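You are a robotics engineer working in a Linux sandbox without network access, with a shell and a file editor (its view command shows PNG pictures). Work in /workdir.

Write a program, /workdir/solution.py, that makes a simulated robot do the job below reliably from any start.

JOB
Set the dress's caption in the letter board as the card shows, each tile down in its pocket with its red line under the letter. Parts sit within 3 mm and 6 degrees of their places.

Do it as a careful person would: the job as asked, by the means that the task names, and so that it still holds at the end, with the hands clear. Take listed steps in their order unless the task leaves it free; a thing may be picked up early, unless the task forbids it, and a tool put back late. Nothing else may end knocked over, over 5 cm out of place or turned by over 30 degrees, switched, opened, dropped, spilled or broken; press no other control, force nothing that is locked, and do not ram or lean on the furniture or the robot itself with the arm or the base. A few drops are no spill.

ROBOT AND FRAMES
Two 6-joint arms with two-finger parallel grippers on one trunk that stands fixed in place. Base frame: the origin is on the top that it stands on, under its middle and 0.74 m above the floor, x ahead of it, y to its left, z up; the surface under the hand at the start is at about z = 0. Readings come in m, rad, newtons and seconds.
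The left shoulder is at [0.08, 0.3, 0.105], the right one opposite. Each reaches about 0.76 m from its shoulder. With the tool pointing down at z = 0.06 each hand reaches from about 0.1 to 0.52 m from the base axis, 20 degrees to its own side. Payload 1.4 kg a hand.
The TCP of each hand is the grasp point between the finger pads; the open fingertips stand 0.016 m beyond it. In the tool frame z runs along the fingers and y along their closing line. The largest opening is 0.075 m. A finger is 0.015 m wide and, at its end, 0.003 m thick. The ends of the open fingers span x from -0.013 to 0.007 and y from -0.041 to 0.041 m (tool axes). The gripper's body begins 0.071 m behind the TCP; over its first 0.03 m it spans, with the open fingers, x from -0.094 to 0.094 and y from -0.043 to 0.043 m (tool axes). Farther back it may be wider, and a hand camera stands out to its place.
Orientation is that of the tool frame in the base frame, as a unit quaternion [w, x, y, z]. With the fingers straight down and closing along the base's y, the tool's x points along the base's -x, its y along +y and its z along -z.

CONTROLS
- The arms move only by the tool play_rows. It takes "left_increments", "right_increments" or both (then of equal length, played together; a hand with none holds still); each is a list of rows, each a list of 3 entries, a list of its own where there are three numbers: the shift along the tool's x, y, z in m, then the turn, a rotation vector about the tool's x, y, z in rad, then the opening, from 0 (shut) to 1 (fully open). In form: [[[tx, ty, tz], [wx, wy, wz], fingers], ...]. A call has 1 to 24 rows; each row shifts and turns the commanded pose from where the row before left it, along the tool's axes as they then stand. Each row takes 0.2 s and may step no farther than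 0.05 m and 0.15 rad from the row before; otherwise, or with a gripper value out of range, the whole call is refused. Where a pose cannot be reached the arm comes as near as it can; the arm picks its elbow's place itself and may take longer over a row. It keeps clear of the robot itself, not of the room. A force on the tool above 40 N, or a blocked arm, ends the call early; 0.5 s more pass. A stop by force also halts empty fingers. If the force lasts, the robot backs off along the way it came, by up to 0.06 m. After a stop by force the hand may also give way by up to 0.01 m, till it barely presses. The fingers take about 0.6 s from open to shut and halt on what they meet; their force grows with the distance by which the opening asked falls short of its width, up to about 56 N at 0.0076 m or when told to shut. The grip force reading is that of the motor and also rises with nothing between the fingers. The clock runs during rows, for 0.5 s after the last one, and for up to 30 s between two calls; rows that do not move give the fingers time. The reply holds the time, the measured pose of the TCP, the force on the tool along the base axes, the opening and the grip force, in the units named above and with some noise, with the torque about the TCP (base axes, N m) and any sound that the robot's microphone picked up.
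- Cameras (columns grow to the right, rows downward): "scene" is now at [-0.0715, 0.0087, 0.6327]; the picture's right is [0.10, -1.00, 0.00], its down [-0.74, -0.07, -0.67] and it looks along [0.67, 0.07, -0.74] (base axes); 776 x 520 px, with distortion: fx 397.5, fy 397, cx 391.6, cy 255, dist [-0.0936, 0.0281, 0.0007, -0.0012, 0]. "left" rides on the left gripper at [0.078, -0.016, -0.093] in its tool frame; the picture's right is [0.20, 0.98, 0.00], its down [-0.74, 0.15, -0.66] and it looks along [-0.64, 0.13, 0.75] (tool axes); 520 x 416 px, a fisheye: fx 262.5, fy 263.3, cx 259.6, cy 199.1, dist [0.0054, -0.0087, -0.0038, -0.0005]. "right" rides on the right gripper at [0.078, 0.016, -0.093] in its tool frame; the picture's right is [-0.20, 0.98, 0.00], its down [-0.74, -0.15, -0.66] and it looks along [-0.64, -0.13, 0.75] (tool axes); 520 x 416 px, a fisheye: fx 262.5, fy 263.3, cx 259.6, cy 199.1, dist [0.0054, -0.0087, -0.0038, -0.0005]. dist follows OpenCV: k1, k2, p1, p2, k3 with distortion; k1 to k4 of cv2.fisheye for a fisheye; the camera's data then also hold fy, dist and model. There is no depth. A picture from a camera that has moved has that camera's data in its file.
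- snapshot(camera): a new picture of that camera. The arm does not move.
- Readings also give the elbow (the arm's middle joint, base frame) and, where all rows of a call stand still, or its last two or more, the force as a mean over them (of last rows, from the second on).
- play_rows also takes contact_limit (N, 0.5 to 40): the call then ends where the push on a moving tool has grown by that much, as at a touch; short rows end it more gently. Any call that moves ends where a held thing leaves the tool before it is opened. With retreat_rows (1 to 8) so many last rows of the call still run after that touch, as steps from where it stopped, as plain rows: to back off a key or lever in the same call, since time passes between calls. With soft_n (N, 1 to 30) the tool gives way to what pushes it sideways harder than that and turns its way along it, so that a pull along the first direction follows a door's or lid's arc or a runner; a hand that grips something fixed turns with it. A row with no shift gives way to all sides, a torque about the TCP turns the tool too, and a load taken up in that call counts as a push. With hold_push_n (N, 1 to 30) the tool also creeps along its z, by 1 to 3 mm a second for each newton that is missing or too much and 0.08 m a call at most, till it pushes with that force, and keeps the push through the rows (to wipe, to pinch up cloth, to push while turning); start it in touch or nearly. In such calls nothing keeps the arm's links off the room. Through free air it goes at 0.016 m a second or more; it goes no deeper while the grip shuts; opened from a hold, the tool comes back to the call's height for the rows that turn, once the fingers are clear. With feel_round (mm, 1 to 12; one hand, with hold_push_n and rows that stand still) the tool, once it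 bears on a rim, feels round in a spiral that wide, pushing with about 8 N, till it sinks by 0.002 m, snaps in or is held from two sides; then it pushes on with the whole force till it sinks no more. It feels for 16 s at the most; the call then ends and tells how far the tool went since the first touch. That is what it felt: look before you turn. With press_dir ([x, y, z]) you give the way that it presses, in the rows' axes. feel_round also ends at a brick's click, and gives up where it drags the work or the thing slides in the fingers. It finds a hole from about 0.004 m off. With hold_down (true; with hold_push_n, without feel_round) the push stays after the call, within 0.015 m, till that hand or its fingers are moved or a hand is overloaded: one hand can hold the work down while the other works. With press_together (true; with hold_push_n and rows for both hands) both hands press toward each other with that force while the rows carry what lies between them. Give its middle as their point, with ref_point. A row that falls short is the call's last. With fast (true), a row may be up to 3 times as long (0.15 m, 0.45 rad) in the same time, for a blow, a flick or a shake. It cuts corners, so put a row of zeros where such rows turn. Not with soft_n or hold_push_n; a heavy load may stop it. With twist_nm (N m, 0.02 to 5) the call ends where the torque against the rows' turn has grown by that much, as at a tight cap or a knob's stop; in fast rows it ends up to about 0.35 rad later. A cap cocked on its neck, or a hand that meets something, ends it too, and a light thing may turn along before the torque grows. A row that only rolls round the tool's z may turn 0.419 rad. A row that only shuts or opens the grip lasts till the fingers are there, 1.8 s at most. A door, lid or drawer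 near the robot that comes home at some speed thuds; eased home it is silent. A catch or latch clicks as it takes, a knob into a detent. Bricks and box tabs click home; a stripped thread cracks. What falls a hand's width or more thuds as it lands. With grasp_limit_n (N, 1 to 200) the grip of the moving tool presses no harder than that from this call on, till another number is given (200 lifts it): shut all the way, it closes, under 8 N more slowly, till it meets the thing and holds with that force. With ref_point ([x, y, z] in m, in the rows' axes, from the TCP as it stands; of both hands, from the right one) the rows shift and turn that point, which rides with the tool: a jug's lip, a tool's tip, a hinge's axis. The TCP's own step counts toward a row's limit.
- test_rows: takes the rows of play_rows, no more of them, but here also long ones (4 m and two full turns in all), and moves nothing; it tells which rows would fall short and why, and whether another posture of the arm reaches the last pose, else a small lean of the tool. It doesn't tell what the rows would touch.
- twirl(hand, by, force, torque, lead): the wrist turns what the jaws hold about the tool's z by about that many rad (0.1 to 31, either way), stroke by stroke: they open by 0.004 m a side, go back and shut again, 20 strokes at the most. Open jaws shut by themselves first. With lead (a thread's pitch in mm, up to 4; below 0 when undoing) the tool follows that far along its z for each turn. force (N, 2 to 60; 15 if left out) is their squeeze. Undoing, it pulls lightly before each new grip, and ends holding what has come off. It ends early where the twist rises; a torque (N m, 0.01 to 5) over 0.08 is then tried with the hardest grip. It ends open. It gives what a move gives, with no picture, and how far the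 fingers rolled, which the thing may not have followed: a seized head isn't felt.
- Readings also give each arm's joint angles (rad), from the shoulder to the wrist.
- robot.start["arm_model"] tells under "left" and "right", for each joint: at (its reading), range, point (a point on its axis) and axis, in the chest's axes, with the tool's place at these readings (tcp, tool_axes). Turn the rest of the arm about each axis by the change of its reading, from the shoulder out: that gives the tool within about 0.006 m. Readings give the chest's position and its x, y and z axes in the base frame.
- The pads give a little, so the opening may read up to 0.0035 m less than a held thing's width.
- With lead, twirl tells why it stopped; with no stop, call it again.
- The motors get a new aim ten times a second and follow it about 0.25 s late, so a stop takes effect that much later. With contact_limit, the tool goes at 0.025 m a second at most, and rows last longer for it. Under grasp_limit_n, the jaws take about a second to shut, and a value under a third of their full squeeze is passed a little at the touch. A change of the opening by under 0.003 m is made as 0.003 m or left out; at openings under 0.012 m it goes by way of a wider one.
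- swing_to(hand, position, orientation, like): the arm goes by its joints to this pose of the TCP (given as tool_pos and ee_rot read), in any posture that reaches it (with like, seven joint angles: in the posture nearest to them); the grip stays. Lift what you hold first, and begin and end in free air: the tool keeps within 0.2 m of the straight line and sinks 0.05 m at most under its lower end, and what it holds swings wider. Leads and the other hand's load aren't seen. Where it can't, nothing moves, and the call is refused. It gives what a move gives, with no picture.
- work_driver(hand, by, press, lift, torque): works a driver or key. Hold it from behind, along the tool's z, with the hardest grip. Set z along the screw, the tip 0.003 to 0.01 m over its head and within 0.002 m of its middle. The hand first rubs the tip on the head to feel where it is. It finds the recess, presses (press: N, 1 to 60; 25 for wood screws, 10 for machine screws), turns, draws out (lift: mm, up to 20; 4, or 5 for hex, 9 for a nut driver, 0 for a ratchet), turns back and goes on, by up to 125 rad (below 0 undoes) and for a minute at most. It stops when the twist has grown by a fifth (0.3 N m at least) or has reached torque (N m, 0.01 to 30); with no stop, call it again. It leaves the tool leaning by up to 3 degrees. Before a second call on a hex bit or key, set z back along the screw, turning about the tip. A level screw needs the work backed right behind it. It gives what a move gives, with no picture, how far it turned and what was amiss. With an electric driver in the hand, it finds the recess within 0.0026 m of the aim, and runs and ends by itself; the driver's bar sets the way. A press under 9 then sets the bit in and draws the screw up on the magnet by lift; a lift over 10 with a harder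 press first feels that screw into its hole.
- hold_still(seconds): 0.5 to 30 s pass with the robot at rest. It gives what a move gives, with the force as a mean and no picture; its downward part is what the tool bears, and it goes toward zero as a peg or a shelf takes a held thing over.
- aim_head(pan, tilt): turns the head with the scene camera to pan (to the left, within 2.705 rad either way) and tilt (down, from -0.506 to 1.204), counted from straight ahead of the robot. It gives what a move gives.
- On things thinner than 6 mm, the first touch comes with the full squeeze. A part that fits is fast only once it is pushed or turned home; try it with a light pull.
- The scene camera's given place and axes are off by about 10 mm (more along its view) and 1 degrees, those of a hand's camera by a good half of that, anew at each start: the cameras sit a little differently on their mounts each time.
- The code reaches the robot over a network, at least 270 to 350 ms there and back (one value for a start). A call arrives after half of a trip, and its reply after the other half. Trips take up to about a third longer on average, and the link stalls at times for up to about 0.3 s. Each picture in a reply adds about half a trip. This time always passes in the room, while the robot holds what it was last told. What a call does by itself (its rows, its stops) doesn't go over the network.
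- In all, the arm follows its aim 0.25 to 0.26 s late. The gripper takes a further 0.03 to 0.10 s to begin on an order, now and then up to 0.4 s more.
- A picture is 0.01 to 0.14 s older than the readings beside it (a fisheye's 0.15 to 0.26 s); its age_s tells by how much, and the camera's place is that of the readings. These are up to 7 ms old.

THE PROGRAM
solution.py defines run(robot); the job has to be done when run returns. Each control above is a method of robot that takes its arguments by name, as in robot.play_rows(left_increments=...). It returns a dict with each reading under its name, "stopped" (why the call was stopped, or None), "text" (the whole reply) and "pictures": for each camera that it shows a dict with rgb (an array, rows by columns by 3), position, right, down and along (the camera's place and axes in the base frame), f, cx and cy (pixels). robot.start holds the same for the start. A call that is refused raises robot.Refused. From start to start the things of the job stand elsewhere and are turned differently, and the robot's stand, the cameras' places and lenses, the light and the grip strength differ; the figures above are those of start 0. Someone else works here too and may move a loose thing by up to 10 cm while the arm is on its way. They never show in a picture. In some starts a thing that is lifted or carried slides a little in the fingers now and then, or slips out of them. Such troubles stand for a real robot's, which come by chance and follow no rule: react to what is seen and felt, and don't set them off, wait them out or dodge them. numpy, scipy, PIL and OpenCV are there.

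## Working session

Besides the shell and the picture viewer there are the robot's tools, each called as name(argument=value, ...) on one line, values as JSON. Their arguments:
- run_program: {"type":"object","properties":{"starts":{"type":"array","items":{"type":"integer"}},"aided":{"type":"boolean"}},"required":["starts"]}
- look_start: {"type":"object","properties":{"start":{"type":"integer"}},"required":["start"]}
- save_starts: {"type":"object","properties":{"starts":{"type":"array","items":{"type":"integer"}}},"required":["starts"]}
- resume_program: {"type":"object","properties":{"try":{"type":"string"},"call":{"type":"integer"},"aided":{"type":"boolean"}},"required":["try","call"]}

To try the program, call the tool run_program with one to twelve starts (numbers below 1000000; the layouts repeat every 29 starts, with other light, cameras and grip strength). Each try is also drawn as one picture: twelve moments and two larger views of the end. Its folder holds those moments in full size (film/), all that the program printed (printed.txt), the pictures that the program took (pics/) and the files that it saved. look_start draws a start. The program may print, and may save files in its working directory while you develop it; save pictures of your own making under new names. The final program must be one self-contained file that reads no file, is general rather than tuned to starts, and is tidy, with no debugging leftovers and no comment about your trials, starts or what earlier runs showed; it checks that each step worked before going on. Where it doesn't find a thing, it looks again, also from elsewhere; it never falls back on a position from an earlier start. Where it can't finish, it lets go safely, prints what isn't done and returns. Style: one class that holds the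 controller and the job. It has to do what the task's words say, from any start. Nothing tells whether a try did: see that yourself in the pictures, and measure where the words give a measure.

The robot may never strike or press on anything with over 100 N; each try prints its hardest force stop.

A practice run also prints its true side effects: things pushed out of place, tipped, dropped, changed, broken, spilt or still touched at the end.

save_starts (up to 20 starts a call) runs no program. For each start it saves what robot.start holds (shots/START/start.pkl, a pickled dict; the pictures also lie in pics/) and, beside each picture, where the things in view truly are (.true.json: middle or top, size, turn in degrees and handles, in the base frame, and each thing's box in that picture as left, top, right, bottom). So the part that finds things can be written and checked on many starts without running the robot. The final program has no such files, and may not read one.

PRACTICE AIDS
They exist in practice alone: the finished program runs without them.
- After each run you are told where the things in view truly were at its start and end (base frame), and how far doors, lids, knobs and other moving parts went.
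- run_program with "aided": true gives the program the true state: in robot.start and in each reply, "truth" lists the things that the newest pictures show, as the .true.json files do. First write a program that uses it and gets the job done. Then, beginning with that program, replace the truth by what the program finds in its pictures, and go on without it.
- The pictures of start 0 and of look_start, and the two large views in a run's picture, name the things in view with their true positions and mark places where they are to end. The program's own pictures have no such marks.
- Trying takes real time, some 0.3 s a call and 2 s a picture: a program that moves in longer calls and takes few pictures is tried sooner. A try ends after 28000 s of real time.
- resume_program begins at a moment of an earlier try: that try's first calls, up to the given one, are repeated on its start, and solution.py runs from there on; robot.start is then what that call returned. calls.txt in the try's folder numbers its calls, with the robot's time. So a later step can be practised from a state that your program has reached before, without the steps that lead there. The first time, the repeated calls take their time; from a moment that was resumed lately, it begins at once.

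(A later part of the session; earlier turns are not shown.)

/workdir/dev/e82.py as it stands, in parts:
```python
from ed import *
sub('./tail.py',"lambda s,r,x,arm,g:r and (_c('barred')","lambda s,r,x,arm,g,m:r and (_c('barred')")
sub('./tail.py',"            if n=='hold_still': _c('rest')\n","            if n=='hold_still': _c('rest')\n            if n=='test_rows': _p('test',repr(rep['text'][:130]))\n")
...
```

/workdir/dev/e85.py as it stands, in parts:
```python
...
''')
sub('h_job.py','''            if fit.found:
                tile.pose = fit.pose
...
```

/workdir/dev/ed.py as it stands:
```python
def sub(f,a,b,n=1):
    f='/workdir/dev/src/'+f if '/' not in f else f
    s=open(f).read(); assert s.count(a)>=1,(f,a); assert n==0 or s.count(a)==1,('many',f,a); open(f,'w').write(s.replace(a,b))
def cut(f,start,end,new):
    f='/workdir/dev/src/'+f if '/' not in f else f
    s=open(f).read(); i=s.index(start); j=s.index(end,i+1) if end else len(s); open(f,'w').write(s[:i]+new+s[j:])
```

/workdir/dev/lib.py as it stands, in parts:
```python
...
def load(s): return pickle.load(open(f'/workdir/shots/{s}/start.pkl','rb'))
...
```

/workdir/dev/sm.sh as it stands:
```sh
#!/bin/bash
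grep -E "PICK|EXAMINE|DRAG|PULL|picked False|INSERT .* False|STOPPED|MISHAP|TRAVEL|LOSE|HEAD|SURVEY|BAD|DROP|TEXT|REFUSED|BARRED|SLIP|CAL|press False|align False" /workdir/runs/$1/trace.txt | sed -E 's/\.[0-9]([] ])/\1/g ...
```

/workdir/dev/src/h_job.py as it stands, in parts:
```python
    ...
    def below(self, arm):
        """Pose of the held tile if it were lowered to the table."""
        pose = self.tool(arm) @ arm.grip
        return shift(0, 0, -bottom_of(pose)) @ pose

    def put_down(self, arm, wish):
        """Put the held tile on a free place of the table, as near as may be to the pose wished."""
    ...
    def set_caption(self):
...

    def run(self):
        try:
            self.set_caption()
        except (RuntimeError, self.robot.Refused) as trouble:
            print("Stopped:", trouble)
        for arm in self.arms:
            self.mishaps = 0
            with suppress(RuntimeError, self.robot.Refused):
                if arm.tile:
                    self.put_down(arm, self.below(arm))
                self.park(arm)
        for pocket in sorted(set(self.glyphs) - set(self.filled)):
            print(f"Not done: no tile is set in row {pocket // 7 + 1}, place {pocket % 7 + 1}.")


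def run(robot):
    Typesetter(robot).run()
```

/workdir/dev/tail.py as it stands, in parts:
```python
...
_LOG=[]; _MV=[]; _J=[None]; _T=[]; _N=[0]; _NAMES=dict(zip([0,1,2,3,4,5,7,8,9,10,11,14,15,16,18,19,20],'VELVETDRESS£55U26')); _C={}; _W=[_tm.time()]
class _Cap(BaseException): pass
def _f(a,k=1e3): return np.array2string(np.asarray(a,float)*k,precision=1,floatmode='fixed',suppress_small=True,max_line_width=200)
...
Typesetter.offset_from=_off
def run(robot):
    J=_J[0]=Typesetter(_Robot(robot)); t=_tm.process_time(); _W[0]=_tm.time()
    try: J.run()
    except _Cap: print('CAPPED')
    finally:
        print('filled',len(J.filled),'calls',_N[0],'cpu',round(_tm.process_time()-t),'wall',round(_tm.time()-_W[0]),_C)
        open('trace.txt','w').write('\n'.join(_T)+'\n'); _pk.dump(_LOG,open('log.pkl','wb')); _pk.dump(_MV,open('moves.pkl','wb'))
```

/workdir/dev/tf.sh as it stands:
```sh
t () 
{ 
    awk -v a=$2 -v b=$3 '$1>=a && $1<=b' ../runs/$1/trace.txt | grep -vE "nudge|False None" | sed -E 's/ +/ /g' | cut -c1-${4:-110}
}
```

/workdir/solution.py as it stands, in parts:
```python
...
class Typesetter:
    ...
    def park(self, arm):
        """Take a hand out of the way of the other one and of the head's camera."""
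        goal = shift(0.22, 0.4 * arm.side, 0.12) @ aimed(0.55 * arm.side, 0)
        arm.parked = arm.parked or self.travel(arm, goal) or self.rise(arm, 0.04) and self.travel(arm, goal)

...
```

```bash
cd /workdir/dev; ls ../runs | tail -8; ./sm.sh 042_start221 130 | grep -vE "^ *[0-9]+ PICK [^*]" | head -90
```

```text
041_start213
041_start216
042_start203
042_start213
042_start216
042_start220
042_start221
042_start222
 10 HEAD board [544 47 -91] 17
 31 CAL left [-0 0 0 0 -0 0] [ 0 0 -2] [ 0 -0 -0 -2 3 0] tiles 9
 53 CAL right [-0 -0 0 1 -0 -1] [-0 -0 -0] [-0 0 -0 8 -1 -3] tiles 10
 89 LOSE E [ 271 -118 31]
 117 SURVEY 64 17 of 17 U:0.93(706,238,0) R:0.98(322,223,-2) V:0.98(286,86,1) 6:0.97(385,94,1) E:0.98(534,-371,1) D:0.99(378,-45,-
 148 picked False 0.0581 
 183 SLIP T [560 3 46] board [46 28]
 183 TRAVEL FAILED right [577 -33 72] [ 14 35 -14 -2 0 -3]
 185 LOSE T [560 1 50]
 186 DROPPED
 186 INSERT 5 False
 254 SLIP V [405 79 44] board [ -29 -126]
 254 TRAVEL FAILED left [577 48 71] [141 26 -96 35 13 65]
 256 LOSE V [404 78 44]
 257 DROPPED
 257 INSERT 3 False
 305 EXAMINE [413 76 24]
 326 EXAMINED 1 [416 75 14] up [-1 -0 0]
 326 SURVEY 69 15 of 15 E:0.98(534,-371,1) 5:0.99(544,-229,1) 2:0.97(408,-332,-1) S:0.99(300,-361,-0) L:0.99(378,-169,-0) U:0.98(7
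 326 PICK * [406 76 14] left q8 tilt90 inc90 w20 -> [370 250] cost 4.4
 344 LOSE * [354 275 13]
 351 EXAMINE [345 269 24]
 370 EXAMINED 1 [346 275 15] up [ 1 0 -0]
 370 SURVEY 25 15 of 15 E:0.98(534,-371,1) 5:0.99(544,-229,1) 2:0.97(408,-332,-1) S:0.99(300,-361,-0) L:0.99(378,-169,-0) U:0.98(7
 370 PICK * [356 276 16] left q4 tilt-50 -> [351 250] cost 1.2
 380 STOPPED stopped in row 5 (left hand): the held thing left the tool; the commanded pose is now the measured one
 381 MISHAP
 383 LOSE * [357 274 57]
 384 DROPPED
 384 LOSE * [357 274 57]
 386 picked False 0 
 390 LOSE V [327 273 0]
 390 picked False 0.0585 
 396 EXAMINE [339 270 24]
 412 EXAMINED 1 [342 275 15] up [ 1 0 -0]
 412 SURVEY 22 15 of 15 E:0.98(534,-371,1) 5:0.99(544,-229,1) 2:0.97(408,-332,-1) S:0.99(300,-361,-0) L:0.99(378,-169,-0) U:0.98(7
 412 PICK * [352 277 15] left q4 tilt-40 -> [349 250] cost 1.4
 424 STOPPED stopped in row 21 (left hand): the held thing left the tool; the commanded pose is now the measured one
 425 MISHAP
 425 TRAVEL FAILED left [201 304 69] [-55 -9 -45 -8 -55 -5]
 427 LOSE * [287 297 48]
 428 DROPPED
 434 EXAMINE [345 307 24]
 451 EXAMINED 1 [350 315 10] up [-0 -0 -1]
 451 SURVEY 23 15 of 15 E:0.98(534,-371,1) 5:0.99(544,-229,1) 2:0.97(408,-332,-1) S:0.99(300,-361,-0) L:0.99(378,-169,-0) U:0.98(7
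 451 PICK * [350 315 20] left q6 tilt-130 -> [359 250] cost 6.7
 470 LOSE * [235 304 15]
 478 EXAMINE [227 299 24]
 497 EXAMINED 1 [230 306 14] up [ 1 0 -0]
 497 SURVEY 26 15 of 15 E:0.98(534,-371,1) 5:0.99(544,-229,1) 2:0.97(408,-332,-1) S:0.99(300,-361,-0) L:0.99(378,-169,-0) U:0.98(7
 497 PICK * [240 305 14] left q8 tilt-90 inc90 w20 -> [370 250] cost 4.0
 498 TEXT left hand would fall short: row 2, 3, 4, 5 (row 2: the arm would meet the robot's body; short by 0.013 m and 0.262 rad; 
 498 BARRED
 498 picked False 0.0503 
 498 PICK * [240 305 14] left q9 tilt90 inc-90 w20 -> [370 250] cost 4.0
 518 LOSE * [355 274 13]
 525 EXAMINE [344 279 24]
 544 EXAMINED 0
 544 SURVEY 25 14 of 15 E:0.98(534,-371,1) 5:0.99(544,-229,1) 2:0.97(408,-332,-1) S:0.99(300,-361,-0) L:0.99(378,-169,-0) U:0.98(7
 548 picked False 0.0577 
 553 HEAD board [532 50 -90] 17
 553 EXAMINE [343 276 24]
 572 EXAMINED 0
 572 EXAMINE [137 363 24]
 576 EXAMINED 0
 576 SURVEY 23 14 of 15 E:0.98(534,-371,1) 5:0.99(544,-229,1) 2:0.97(408,-332,-1) S:0.99(300,-361,-0) L:0.99(378,-169,-0) U:0.98(7
 594 EXAMINE [346 272 24]
 613 EXAMINED 0
 613 SURVEY 19 14 of 15 E:0.98(534,-371,1) 5:0.99(544,-229,1) 2:0.97(408,-332,-1) S:0.99(300,-361,-0) L:0.99(378,-169,-0) U:0.98(7
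 642 EXAMINE [354 300 24]
 662 EXAMINED 1 [345 275 14] up [ 1 0 -0]
 662 SURVEY 20 14 of 14 E:0.98(534,-371,1) 5:0.99(544,-229,1) 2:0.97(408,-332,-1) S:0.99(300,-361,-0) L:0.99(378,-169,-0) U:0.98(7
 662 PICK * [355 274 15] left q4 tilt-40 -> [346 250] cost 1.8
 682 LOSE * [234 304 1]
 723 SLIP L [570 67 45] board [-17 38]
 723 TRAVEL FAILED left [578 91 72] [ 8 -25 -5 2 0 4]
 725 LOSE L [570 66 46]
 726 DROPPED
 726 INSERT 2 False
 730 SURVEY 4 14 of 14 E:0.98(534,-371,1) 5:0.99(544,-229,1) S:0.99(300,-361,-0) 5:0.98(668,-223,-0) S:0.98(526,284,-0) E:0.98(422
 805 SLIP E [544 285 43] board [-234 12]
 805 TRAVEL FAILED left [577 134 72] [ 35 152 -11 -0 1 -0]
 807 LOSE E [544 287 42]
 808 DROPPED
 808 INSERT 1 False
 820 EXAMINE [554 238 24]
 835 EXAMINED 1 [564 235 15] up [ 0 0 -0]
 835 SURVEY 27 13 of 13 E:0.98(534,-371,1) 5:0.99(544,-229,1) S:0.99(300,-361,-0) 5:0.98(668,-223,-0) 2:0.97(408,-332,-1) £:0.98(5
 835 PICK * [560 237 24] left q5 tilt-140 -> [356 250] cost 7.4
 851 LOSE * [235 214 26]
```

View /workdir/runs/042_start221/film.png

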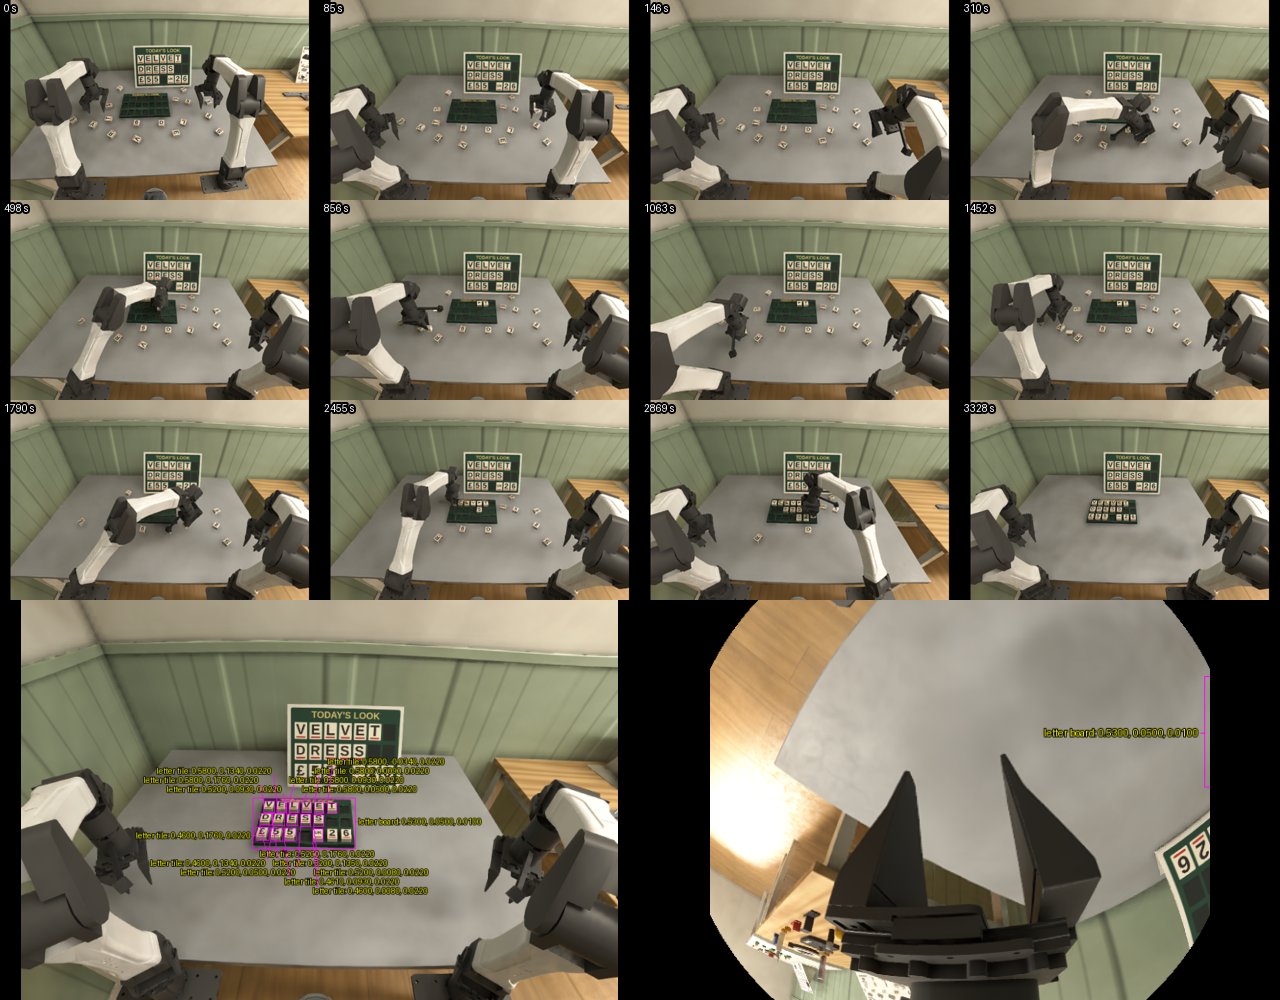

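```bash
cd /workdir/dev; . ./tf.sh; t 042_start221 370 392 130; echo; t 042_start221 412 430 130; echo; t 042_start221 518 546 130; echo; t 042_start221 662 684 130; for s in 203 213 216 220 221 222; do echo == $s; ./sm.sh 042_start$s 100 | grep -E "EXAMINED|PICK \*|MISHAP|STOPPED|picked False" | awk '{printf "%s | ", $0}' | sed -E 's/EXAMINED/EX/g; s/PICK \*/P/g; s/ +/ /g' | cut -c1-1500; echo; done
```

```text
 370 look l board False None 
 370 EXAMINED 1 [346.7 275.0 15.4] up [ 1.0 0.0 -0.1]
 370 SURVEY 25 15 of 15 E:0.98(534,-371,1) 5:0.99(544,-229,1) 2:0.97(408,-332,-1) S:0.99(300,-361,-0) L:0.99(378,-169,-0) U:0.98(7
 370 PICK * [356.6 276.1 16.0] left q4 tilt-50 inc0 w38 -> [351.5 250.0] cost 1.2
 374 look l board True 0.43 131 [ 0.7 -0.3 -1.1 -0.3 0.3 0.2]
 376 look l board True 0.42 65 [ 0.5 -0.3 -0.4 -0.1 0.1 0.1]
 376 tile clear 0.91 67 [-1.6 -0.5 -0.4 -0.5 1.5 2.1]
 378 look l board False None 
 378 tile clear 0.90 44 [-0.6 1.3 0.2 3.0 0.7 0.3]
 380 STOPPED stopped in row 5 (left hand): the held thing left the tool; the commanded pose is now the measured one
 381 MISHAP
 382 look l board True 0.42 127 [ 1.3 0.9 -1.4 -0.3 0.2 0.2]
 382 tile NOTFOUND 0.14 9 [ 1.3 0.2 0.0 0.0 -0.0 -0.0]
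 383 LOSE * [357.0 274.8 57.9]
 384 look l board True 0.44 124 [ 0.3 -0.1 0.3 0.0 0.1 0.1]
 384 DROPPED
 384 LOSE * [357.0 274.8 57.9]
 386 look l board True 0.66 260 [-0.1 0.7 0.2 -0.2 0.1 0.1]
 386 picked False 0.0 
 386 PICK V [327.8 273.0 0.8] left q0 tilt0 inc0 w38 -> [385.0 185.0] cost 3.1
 390 look l board True 0.80 135 [ 0.1 -0.6 -1.0 -0.7 0.2 -0.3]
 390 LOSE V [327.8 273.0 0.8]
 390 picked False 0.0585 

 412 look l board True 0.88 130 [-0.3 -1.1 -0.9 -0.2 -0.1 -0.2]
 412 EXAMINED 1 [342.5 275.7 15.2] up [ 1.0 0.0 -0.0]
 412 SURVEY 22 15 of 15 E:0.98(534,-371,1) 5:0.99(544,-229,1) 2:0.97(408,-332,-1) S:0.99(300,-361,-0) L:0.99(378,-169,-0) U:0.98(7
 412 PICK * [352.5 277.0 15.3] left q4 tilt-40 inc0 w38 -> [349.7 250.0] cost 1.4
 416 look l board True 0.43 88 [ 0.4 -1.0 -1.4 -0.2 -0.5 0.7]
 418 look l board False None 
 418 tile clear 0.77 49 [-1.3 -0.0 1.9 1.4 -0.2 1.7]
 420 look l board False None 
 420 tile clear 0.87 34 [-0.5 0.4 0.7 0.9 0.3 0.5]
 423 look l board True 0.38 71 [-2.8 -1.5 -1.2 -0.1 -0.5 -0.2]
 423 tile clear 0.94 51 [-0.6 -0.4 -0.1 -0.0 0.3 0.0]
 423 picked True 0.0377 [-0.2 -0.4 -0.8 -0.0 0.3 0.0]
 424 STOPPED stopped in row 21 (left hand): the held thing left the tool; the commanded pose is now the measured one
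 425 MISHAP
 425 TRAVEL FAILED left [201.4 304.1 69.1] [-55.5 -9.4 -45.3 -8.5 -55.5 -5.1]
 426 look l board True 0.68 127 [ 1.1 1.1 -0.8 -0.6 0.3 -0.0]
 426 tile NOTFOUND 0.30 16 [ 0.7 0.2 0.5 0.0 -0.0 0.0]
 427 LOSE * [287.8 297.6 48.4]
 428 look l board True 0.72 126 [ 0.0 -0.1 0.6 0.0 0.2 -0.1]
 428 DROPPED
 428 PUT DOWN

 518 LOSE * [355.3 274.6 13.7]
 519 look l board True 0.84 116 [-0.2 -0.7 -0.7 -0.1 -0.0 -0.2]
 519 PUT DOWN
 522 look l board True 0.68 290 [-0.6 -0.6 -0.9 -0.1 -0.1 0.1]
 525 look l board False None 
 525 EXAMINE [344.4 279.8 24.0]
 529 look l board False None 
 533 look l board True 0.58 224 [-0.1 1.2 -1.0 -0.2 0.2 0.2]
 537 look l board True 0.56 200 [-0.4 -1.7 -1.0 -0.5 0.2 -0.2]
 541 look l board True 0.78 316 [ 0.0 0.5 0.3 0.0 -0.2 -0.0]
 544 look l board False LOST 0.89 262 [-0.3 -0.3 0.2 -0.3 -0.2 -0.3]
 544 EXAMINED 0
 544 SURVEY 25 14 of 15 E:0.98(534,-371,1) 5:0.99(544,-229,1) 2:0.97(408,-332,-1) S:0.99(300,-361,-0) L:0.99(378,-169,-0) U:0.98(7
 544 PICK V [385.1 341.6 -1.0] left q0 tilt0 inc0 w38 -> [415.0 275.0] cost 3.1

 662 look l board False None 
 662 EXAMINED 1 [345.5 275.0 14.9] up [ 1.0 0.0 -0.1]
 662 SURVEY 20 14 of 14 E:0.98(534,-371,1) 5:0.99(544,-229,1) 2:0.97(408,-332,-1) S:0.99(300,-361,-0) L:0.99(378,-169,-0) U:0.98(7
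 662 PICK * [355.4 274.8 15.5] left q4 tilt-40 inc0 w38 -> [346.5 250.0] cost 1.8
 667 look l board True 0.44 77 [ 0.0 -0.4 0.8 -0.1 0.1 0.3]
 669 look l board False None 
 669 tile clear 0.77 49 [-1.1 0.0 1.6 2.4 2.5 0.9]
 671 look l board False None 
 671 tile clear 0.81 30 [-0.1 -0.6 0.7 0.8 0.0 0.3]
 674 look l board True 0.44 83 [ 0.5 -0.6 0.7 -0.1 0.1 0.1]
 674 tile clear 0.91 49 [ 0.2 -0.4 0.3 0.0 0.1 0.1]
 674 picked True 0.0374 [-0.5 -0.4 0.9 0.0 0.1 0.1]
 679 look l board False None 
 679 tile clear 0.83 45 [ 0.2 -0.6 -1.0 0.0 -0.1 0.1]
 682 LOSE * [234.6 304.7 1.6]
 683 look l board False None 
 683 PUT DOWN
 683 PICK L [ 378.5 -168.8 -0.0] right q3 tilt0 inc0 w30 -> [ 385.0 -145.0] cost 2.2
== 203
 255 EX 0 | 265 EX 0 | 317 EX 0 | 365 EX 0 | 371 picked False 0.0577 | 423 EX 1 [447 287 18] up [ 0 -1 -0] | 423 P [449 297 18] left q5 tilt50 -> [368 250] cost 1.1 | 491 EX 1 | 530 EX 1 [ 463 -221 10] up [-0 -0 -1] | 530 P [ 463 -221 20] right q6 tilt-130 -> [ 359 -250] cost 6.7 | 571 EX 0 | 641 EX 1 [403 257 10] up [-0 0 -1] | 641 P [404 258 20] left q6 tilt-130 -> [359 250] cost 6.8 | 688 EX 0 | 731 EX 1 [319 176 14] up [-1 0 0] | 731 P [325 185 14] right q6 tilt-40 -> [ 349 -250] cost 0.7 | 752 MISHAP | 781 EX 1 [ 352 -226 14] up [-1 0 -0] | 781 P [ 357 -234 14] right q6 tilt-40 -> [ 349 -250] cost 0.8 | 872 picked False 0.0503 | 

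== 213
 123 picked False 0.0581 | 264 EX 1 | 562 EX 1 [287 108 11] up [ 0 -0 -1] | 562 P [288 108 20] left q7 tilt-130 -> [359 250] cost 6.7 | 607 EX 1 [355 181 18] up [ 0 -1 -0] | 607 P [360 190 18] right q3 tilt-40 -> [ 354 -250] cost 0.8 | 

== 216
 338 EX 1 [ 375 -175 9] up [-0 0 -1] | 338 P [ 375 -175 19] left q6 tilt-130 -> [359 250] cost 6.7 | 392 EX 1 [359 244 14] up [-1 -0 0] | 392 P [364 252 13] left q2 tilt-40 -> [354 250] cost 0.7 | 520 EX 1 [522 -29 28] up [ 0 -0 -1] | 529 picked False 0.0498 | 539 P [522 -29 38] left q7 tilt-130 -> [359 250] cost 6.7 | 591 EX 1 [295 268 18] up [ 0 1 -0] | 591 P [299 277 18] left q1 tilt-40 -> [354 250] cost 0.8 | 710 EX 1 [396 133 9] up [-0 -0 -1] | 710 P [396 133 19] left q6 tilt-130 -> [359 250] cost 6.7 | 753 EX 1 [353 239 14] up [-1 0 -0] | 753 P [359 247 14] left q6 tilt-40 -> [349 250] cost 0.9 | 

== 220
 244 EX 1 [588 61 10] up [ 0 -0 -1] | 244 P [588 61 20] left q7 tilt-140 -> [359 250] cost 7.1 | 291 EX 1 [292 210 18] up [0 1 0] | 298 EX 0 | 298 P [297 219 18] left q3 tilt49 -> [362 250] cost 1.0 | 424 EX 1 [ 601 -105 10] up [ 0 -0 -1] | 431 EX 0 | 431 P [ 601 -105 20] right q6 tilt-140 -> [ 359 -250] cost 7.1 | 476 EX 1 [ 201 -235 15] up [ 1 -0 -0] | 476 P [ 211 -236 15] right q4 tilt-50 -> [ 351 -250] cost 2.7 | 477 picked False 0.0504 | 477 P [ 211 -236 15] right q4 tilt-60 -> [ 353 -250] cost 3.2 | 549 picked False 0.0582 | 599 EX 1 [301 33 18] up [ 0 1 -0] | 599 P [311 33 18] left q1 tilt-40 -> [354 250] cost 0.8 | 608 MISHAP | 610 picked False 0.0494 | 645 EX 1 [302 31 18] up [-0 1 -0] | 645 P [312 31 18] right q1 tilt-40 -> [ 354 -250] cost 0.8 | 670 picked False 0.0424 | 764 EX 1 [ 365 -280 10] up [-0 0 -1] | 764 P [ 366 -280 20] right q5 tilt-130 -> [ 359 -250] cost 6.7 | 805 EX 1 [ 196 -236 20] up [-0 -1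 0] | 805 P [ 206 -236 20] right q7 tilt-100 -> [ 367 -250] cost 4.0 | 847 EX 1 [ 315 -263 19] up [ 0 -1 0] | 847 P [ 325 -264 19] right q7 tilt-40 -> [ 349 -250] cost 1.0 | 

== 221
 148 picked False 0.0581 | 326 EX 1 [416 75 14] up [-1 -0 0] | 326 P [406 76 14] left q8 tilt90 inc90 w20 -> [370 250] cost 4.4 | 370 EX 1 [346 275 15] up [ 1 0 -0] | 370 P [356 276 16] left q4 tilt-50 -> [351 250] cost 1.2 | 380 STOPPED stopped in row 5 (left hand): the held thing left the tool; the commanded pose is now t | 381 MISHAP | 386 picked False 0 | 390 picked False 0.0585 | 412 EX 1 [342 275 15] up [ 1 0 -0] | 412 P [352 277 15] left q4 tilt-40 -> [349 250] cost 1.4 | 424 STOPPED stopped in row 21 (left hand): the held thing left the tool; the commanded pose is now | 425 MISHAP | 451 EX 1 [350 315 10] up [-0 -0 -1] | 451 P [350 315 20] left q6 tilt-130 -> [359 250] cost 6.7 | 497 EX 1 [230 306 14] up [ 1 0 -0] | 497 P [240 305 14] left q8 tilt-90 inc90 w20 -> [370 250] cost 4.0 | 498 picked False 0.0503 | 498 P [240 305 14] left q9 tilt90 inc-90 w20 -> [370 250] cost 4.0 | 544 EX 0 | 548 picked False 0.0577 | 572 EX 0 | 576 EX 0 | 613 EX 0 | 662 EX 1 [345 275 14] up [ 1 0 -0] | 662 P [355 274 15] left q4 tilt-40 -> [346 250] cost 1.8 | 835 EX 1 [564 235 15] up [ 0 0 -0] | 835 P [560 237 24] left q5 tilt-140 -> [356 250] cost 7.4 | 877 EX 2 [246 215 19] up [ 0 -1 0] | 877 P [246 225 19] left q1 tilt49 -> [362 250] cost 1.1 | 891 MISHAP | 893 picked False 0.0503 | 920 EX 0 [246 215 19] up [ 0 -1 -0] | 920 P [246 225 19] left q5 tilt60 -> [366 250] cost 1.5 | 1301 picked False 0.0581 | 

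== 222
 229 EX 1 [428 224 18] up [ 0 -1 -0] | 229 P [428 214 18] left q3 tilt-40 -> [354 250] cost 0.8 | 342 EX 1 [ 526 -173 14] up [-1 0 0] | 342 P [ 531 -165 14] right q6 tilt-50 -> [ 351 -250] cost 1.1 | 434 EX 1 [356 -71 9] up [ 0 0 -1] | 434 P [356 -71 19] right q7 tilt-130 -> [ 359 -250] cost 6.8 | 479 EX 1 [ 324 -228 19] up [-0 -1 -0] | 479 P [ 329 -236 19] right q3 tilt-40 -> [ 354 -250] cost 0.8 | 594 EX 1 [529 241 15] up [1 0 0] | 602 EX 0 | 602 P [527 231 14] left q2 tilt57 w42 -> [368 251] cost 2.6 | 998 MISHAP | 
```

```bash
cd /workdir/dev; . ./tf.sh; t 042_start203 744 756 120; echo; t 042_start220 599 612 120; echo;  t 042_start221 877 894 120; echo; t 042_start222 990 1002 120; python - <<'E'
import pickle,numpy as np
np.set_printoptions(precision=3,suppress=True,linewidth=160)
for r,c in [('203',752),('220',608),('221',891),('222',998)]:
    M=pickle.load(open(f'/workdir/runs/042_start{r}/moves.pkl','rb'))
    for m in M:
        if c-2<=m['call']<=c and m['text']: print(r,m['call'],m['arm'],np.array(m['q']),np.array(m['pos']),m['cmd'][:3,3],np.array(m['force']),m['text'][:150].replace('\n',' '))
E
```

```text
 746 look r board True 0.69 82 [-1.8 0.1 2.7 0.1 0.7 -0.2]
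 746 tile found 0.62 40 [-4.7 -0.0 1.5 0.9 2.5 0.2]
 746 picked True 0.0374 [-3.4 -0.0 2.5 0.9 2.2 0.2]
 750 look r board False None 
 750 tile clear 0.75 48 [ 0.2 -0.4 0.4 0.0 -0.2 -0.2]
 752 MISHAP
 754 LOSE * [ 175.8 -263.8 18.9]
 755 look r board False None 
 755 PUT DOWN

 599 look l board True 0.82 334 [ 1.3 0.3 1.6 0.1 -0.5 -0.1]
 599 EXAMINED 1 [301.4 33.3 18.3] up [ 0.0 1.0 -0.0]
 599 SURVEY 30 12 of 12 U:0.96(363,206,-1) R:0.99(273,362,-1) D:0.98(452,374,-1) S:0.99(517,287,-0) S:0.98(263,-386,-1) 
 599 PICK * [311.4 33.0 18.5] left q1 tilt-40 inc0 w30 -> [354.9 250.0] cost 0.8
 602 look l board True 0.65 148 [ 2.4 0.2 1.6 0.0 -0.5 0.2]
 604 look l board False None 
 604 tile clear 1.00 44 [ 1.7 -0.0 -0.1 0.7 0.3 -0.1]
 606 look l board False None 
 606 tile clear 1.00 30 [ 1.2 3.4 1.8 9.8 -2.4 0.9]
 608 MISHAP
 608 LOSE * [309.5 30.1 21.8]
 610 look l board False 0.39 132 [-3.5 4.4 -1.8 -0.6 -0.1 1.7]
 610 picked False 0.0494 

 877 look l board True 0.77 290 [ 0.1 1.7 1.5 -0.5 -0.2 0.1]
 877 EXAMINED 2 [246.3 215.3 19.7] up [ 0.0 -1.0 0.0]
 877 SURVEY 25 14 of 13 E:0.98(534,-371,1) 5:0.99(544,-229,1) S:0.99(300,-361,-0) 5:0.98(668,-223,-0) 2:0.97(408,-332,-1
 877 PICK * [246.6 225.3 19.6] left q1 tilt49 inc0 w30 -> [362.0 250.0] cost 1.1
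 881 look l board True 0.83 220 [-0.5 -0.2 2.0 -0.5 -0.2 -0.7]
 883 look l board True 0.81 190 [-0.4 -0.1 1.5 -0.1 -0.0 -0.2]
 883 tile clear 0.98 45 [-0.1 0.8 -1.6 -2.8 0.8 0.9]
 886 look l board True 0.73 152 [ 0.4 -0.1 0.9 -0.2 -0.1 -0.1]
 886 tile clear 0.89 32 [ 0.1 -0.4 -0.3 -2.1 -0.7 1.5]
 889 look l board True 0.76 172 [-0.4 0.2 1.2 -0.4 -0.1 -0.4]
 889 tile clear 1.00 32 [ 0.3 -0.1 -0.2 -1.4 -1.0 -1.3]
 891 MISHAP
 891 LOSE * [246.4 227.4 19.2]
 893 look l board True 0.87 228 [-1.0 0.5 2.3 -0.3 -0.2 -0.1]
 893 picked False 0.0503 

 991 look r board False None 
 991 tile clear 0.80 24 [ 0.4 -0.1 1.9 0.0 0.5 0.0]
 991 picked True 0.0373 [ -2.0 -1.2 1.2 0.1 0.6 -20.0]
 996 look r board True 0.74 64 [ 2.4 0.0 0.5 -0.2 0.7 0.3]
 996 tile clear 0.76 35 [ 1.9 0.7 0.6 -0.3 7.7 2.6]
 998 MISHAP
1001 look r board True 0.77 56 [ 1.2 -1.1 0.5 0.1 0.2 -0.2]
1001 PUT DOWN
1001 PICK £ [395.4 15.4 -0.6] left q0 tilt5 inc0 w38 -> 14 cost 0.1
203 751 right [0.117 0.421 0.    2.075 1.388 1.473 0.084] [ 0.186 -0.265  0.04 ] [ 0.185 -0.266  0.02 ] [ 0.2 -2.  14.9] t: 1733.7 left_tool_pos: [0.2184, 0.4032, 0.1203] left_ee_rot: [0.024, -0.271, 0.962, -0.001] left_ft_force: [-0.9, -0.2, -0.9] left_ft_torque: [-0.03
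220 607 left [ 1.143  0.056  0.     2.445 -0.07   2.389  0.707] [0.294 0.033 0.028] [0.293 0.044 0.013] [-0.9  4.2 15.4] t: 1410.8 left_tool_pos: [0.2936, 0.033, 0.0281] left_ee_rot: [0.49, 0.051, 0.87, -0.031] left_ft_force: [-0.9, 4.2, 15.4] left_ft_torque: [0.11, 2.47
221 890 left [ 0.96   0.539  0.     1.934  1.337  2.035 -0.475] [0.246 0.196 0.033] [0.244 0.201 0.016] [ 0.7 -3.9 12.1] t: 2164.7 left_tool_pos: [0.2456, 0.196, 0.0332] left_ee_rot: [-0.258, 0.661, 0.643, 0.288] left_ft_force: [0.7, -3.9, 12.1] left_ft_torque: [-1.29, 0
222 997 right [ 0.852  0.18   0.     2.382 -0.442  1.861  0.201] [ 0.373 -0.002  0.033] [ 0.375 -0.005  0.015] [-5.1 -6.4 19.6] t: 2232.5 left_tool_pos: [0.2192, 0.3933, 0.1229] left_ee_rot: [-0.028, -0.262, 0.965, 0.001] left_ft_force: [0.3, 0.0, -0.2] left_ft_torque: [0.01, -
```

```bash
cd /workdir/dev; python - <<'E'
from ed import *
cut('h_job.py','    def run(self):','def run(robot):','''    def run(self):
        """Do the job; whatever comes of it, end with the hands empty and clear, and tell what is left undone."""
        try:
            self.set_caption()
        except Exception as trouble:
            print("Stopped:", trouble)
        for arm in self.arms:
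            self.mishaps = 0
            with suppress(RuntimeError, self.robot.Refused):
                if arm.tile:
                    self.put_down(arm, self.below(arm))
                self.park(arm)
        if not self.glyphs:
            print("Not done: the card is not read, so no tile is set.")
        for pocket in sorted(set(self.glyphs) - set(self.filled)):
            print(f"Not done: no tile is set in row {pocket // 7 + 1}, place {pocket % 7 + 1}.")


''')
sub('./tail.py','class _Cap(BaseException)','class _Cap(BaseException)')
E
rm -rf src_ctx9; cp -r src src_ctx9; ./build.sh final; awk 'length>120' ../solution.py | wc -l; grep -nE "print\(|open\(|pickle|truth|start [0-9]|layout|trial|earlier" ../solution.py; python - <<'E'
import ast,re
s=open('/workdir/solution.py').read(); t=ast.parse(s)
names=[n.name for n in ast.walk(t) if isinstance(n,(ast.FunctionDef,ast.ClassDef))]+[x.id for n in t.body if isinstance(n,ast.Assign) for tg in n.targets for x in ast.walk(tg) if isinstance(x,ast.Name)]+[a.asname or a.name for n in t.body if isinstance(n,(ast.Import,ast.ImportFrom)) for a in n.names]
print('unused',[n for n in names if len(re.findall(r'\b'+n+r'\b',s))<2])
for f in ast.walk(t):
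    if isinstance(f,ast.FunctionDef):
        st={x.id for x in ast.walk(f) if isinstance(x,ast.Name) and isinstance(x.ctx,ast.Store)}|{a.arg for a in f.args.args}; ld={x.id for x in ast.walk(f) if isinstance(x,ast.Name) and isinstance(x.ctx,ast.Load)}
        u=st-ld-{'_','self'}
        if u: print(f.name,u)
E
ls ../runs/042_start221 ../runs/042_start221/film; ls ../runs/042_start221/pics | tail -4; df -h /workdir | tail -1
```

```text
1866 ../solution.py
0
637:def learn_print(view, pose):
663:def seek_print(view, pose, printed, sigma):
695:    start = seek_print(view, pose, printed, sigma) if by_print else pose
1395:                tile.printed = learn_print(view, pose) if legible else None
1852:            print("Stopped:", trouble)
1860:            print("Not done: the card is not read, so no tile is set.")
1862:            print(f"Not done: no tile is set in row {pocket // 7 + 1}, place {pocket % 7 + 1}.")
unused ['__init__']
../runs/042_start221:
calls.txt
film
film.png
log.pkl
moves.pkl
pics
printed.txt
solution.py
trace.txt

../runs/042_start221/film:
00_0s.png
01_85s.png
02_146s.png
03_310s.png
04_498s.png
05_856s.png
06_1063s.png
07_1452s.png
08_1790s.png
09_2455s.png
10_2869s.png
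11_3328s.png
994_left.json
994_left.png
997_left.json
997_left.png
/dev/vda        252G  9.2G   72G  12% /
```

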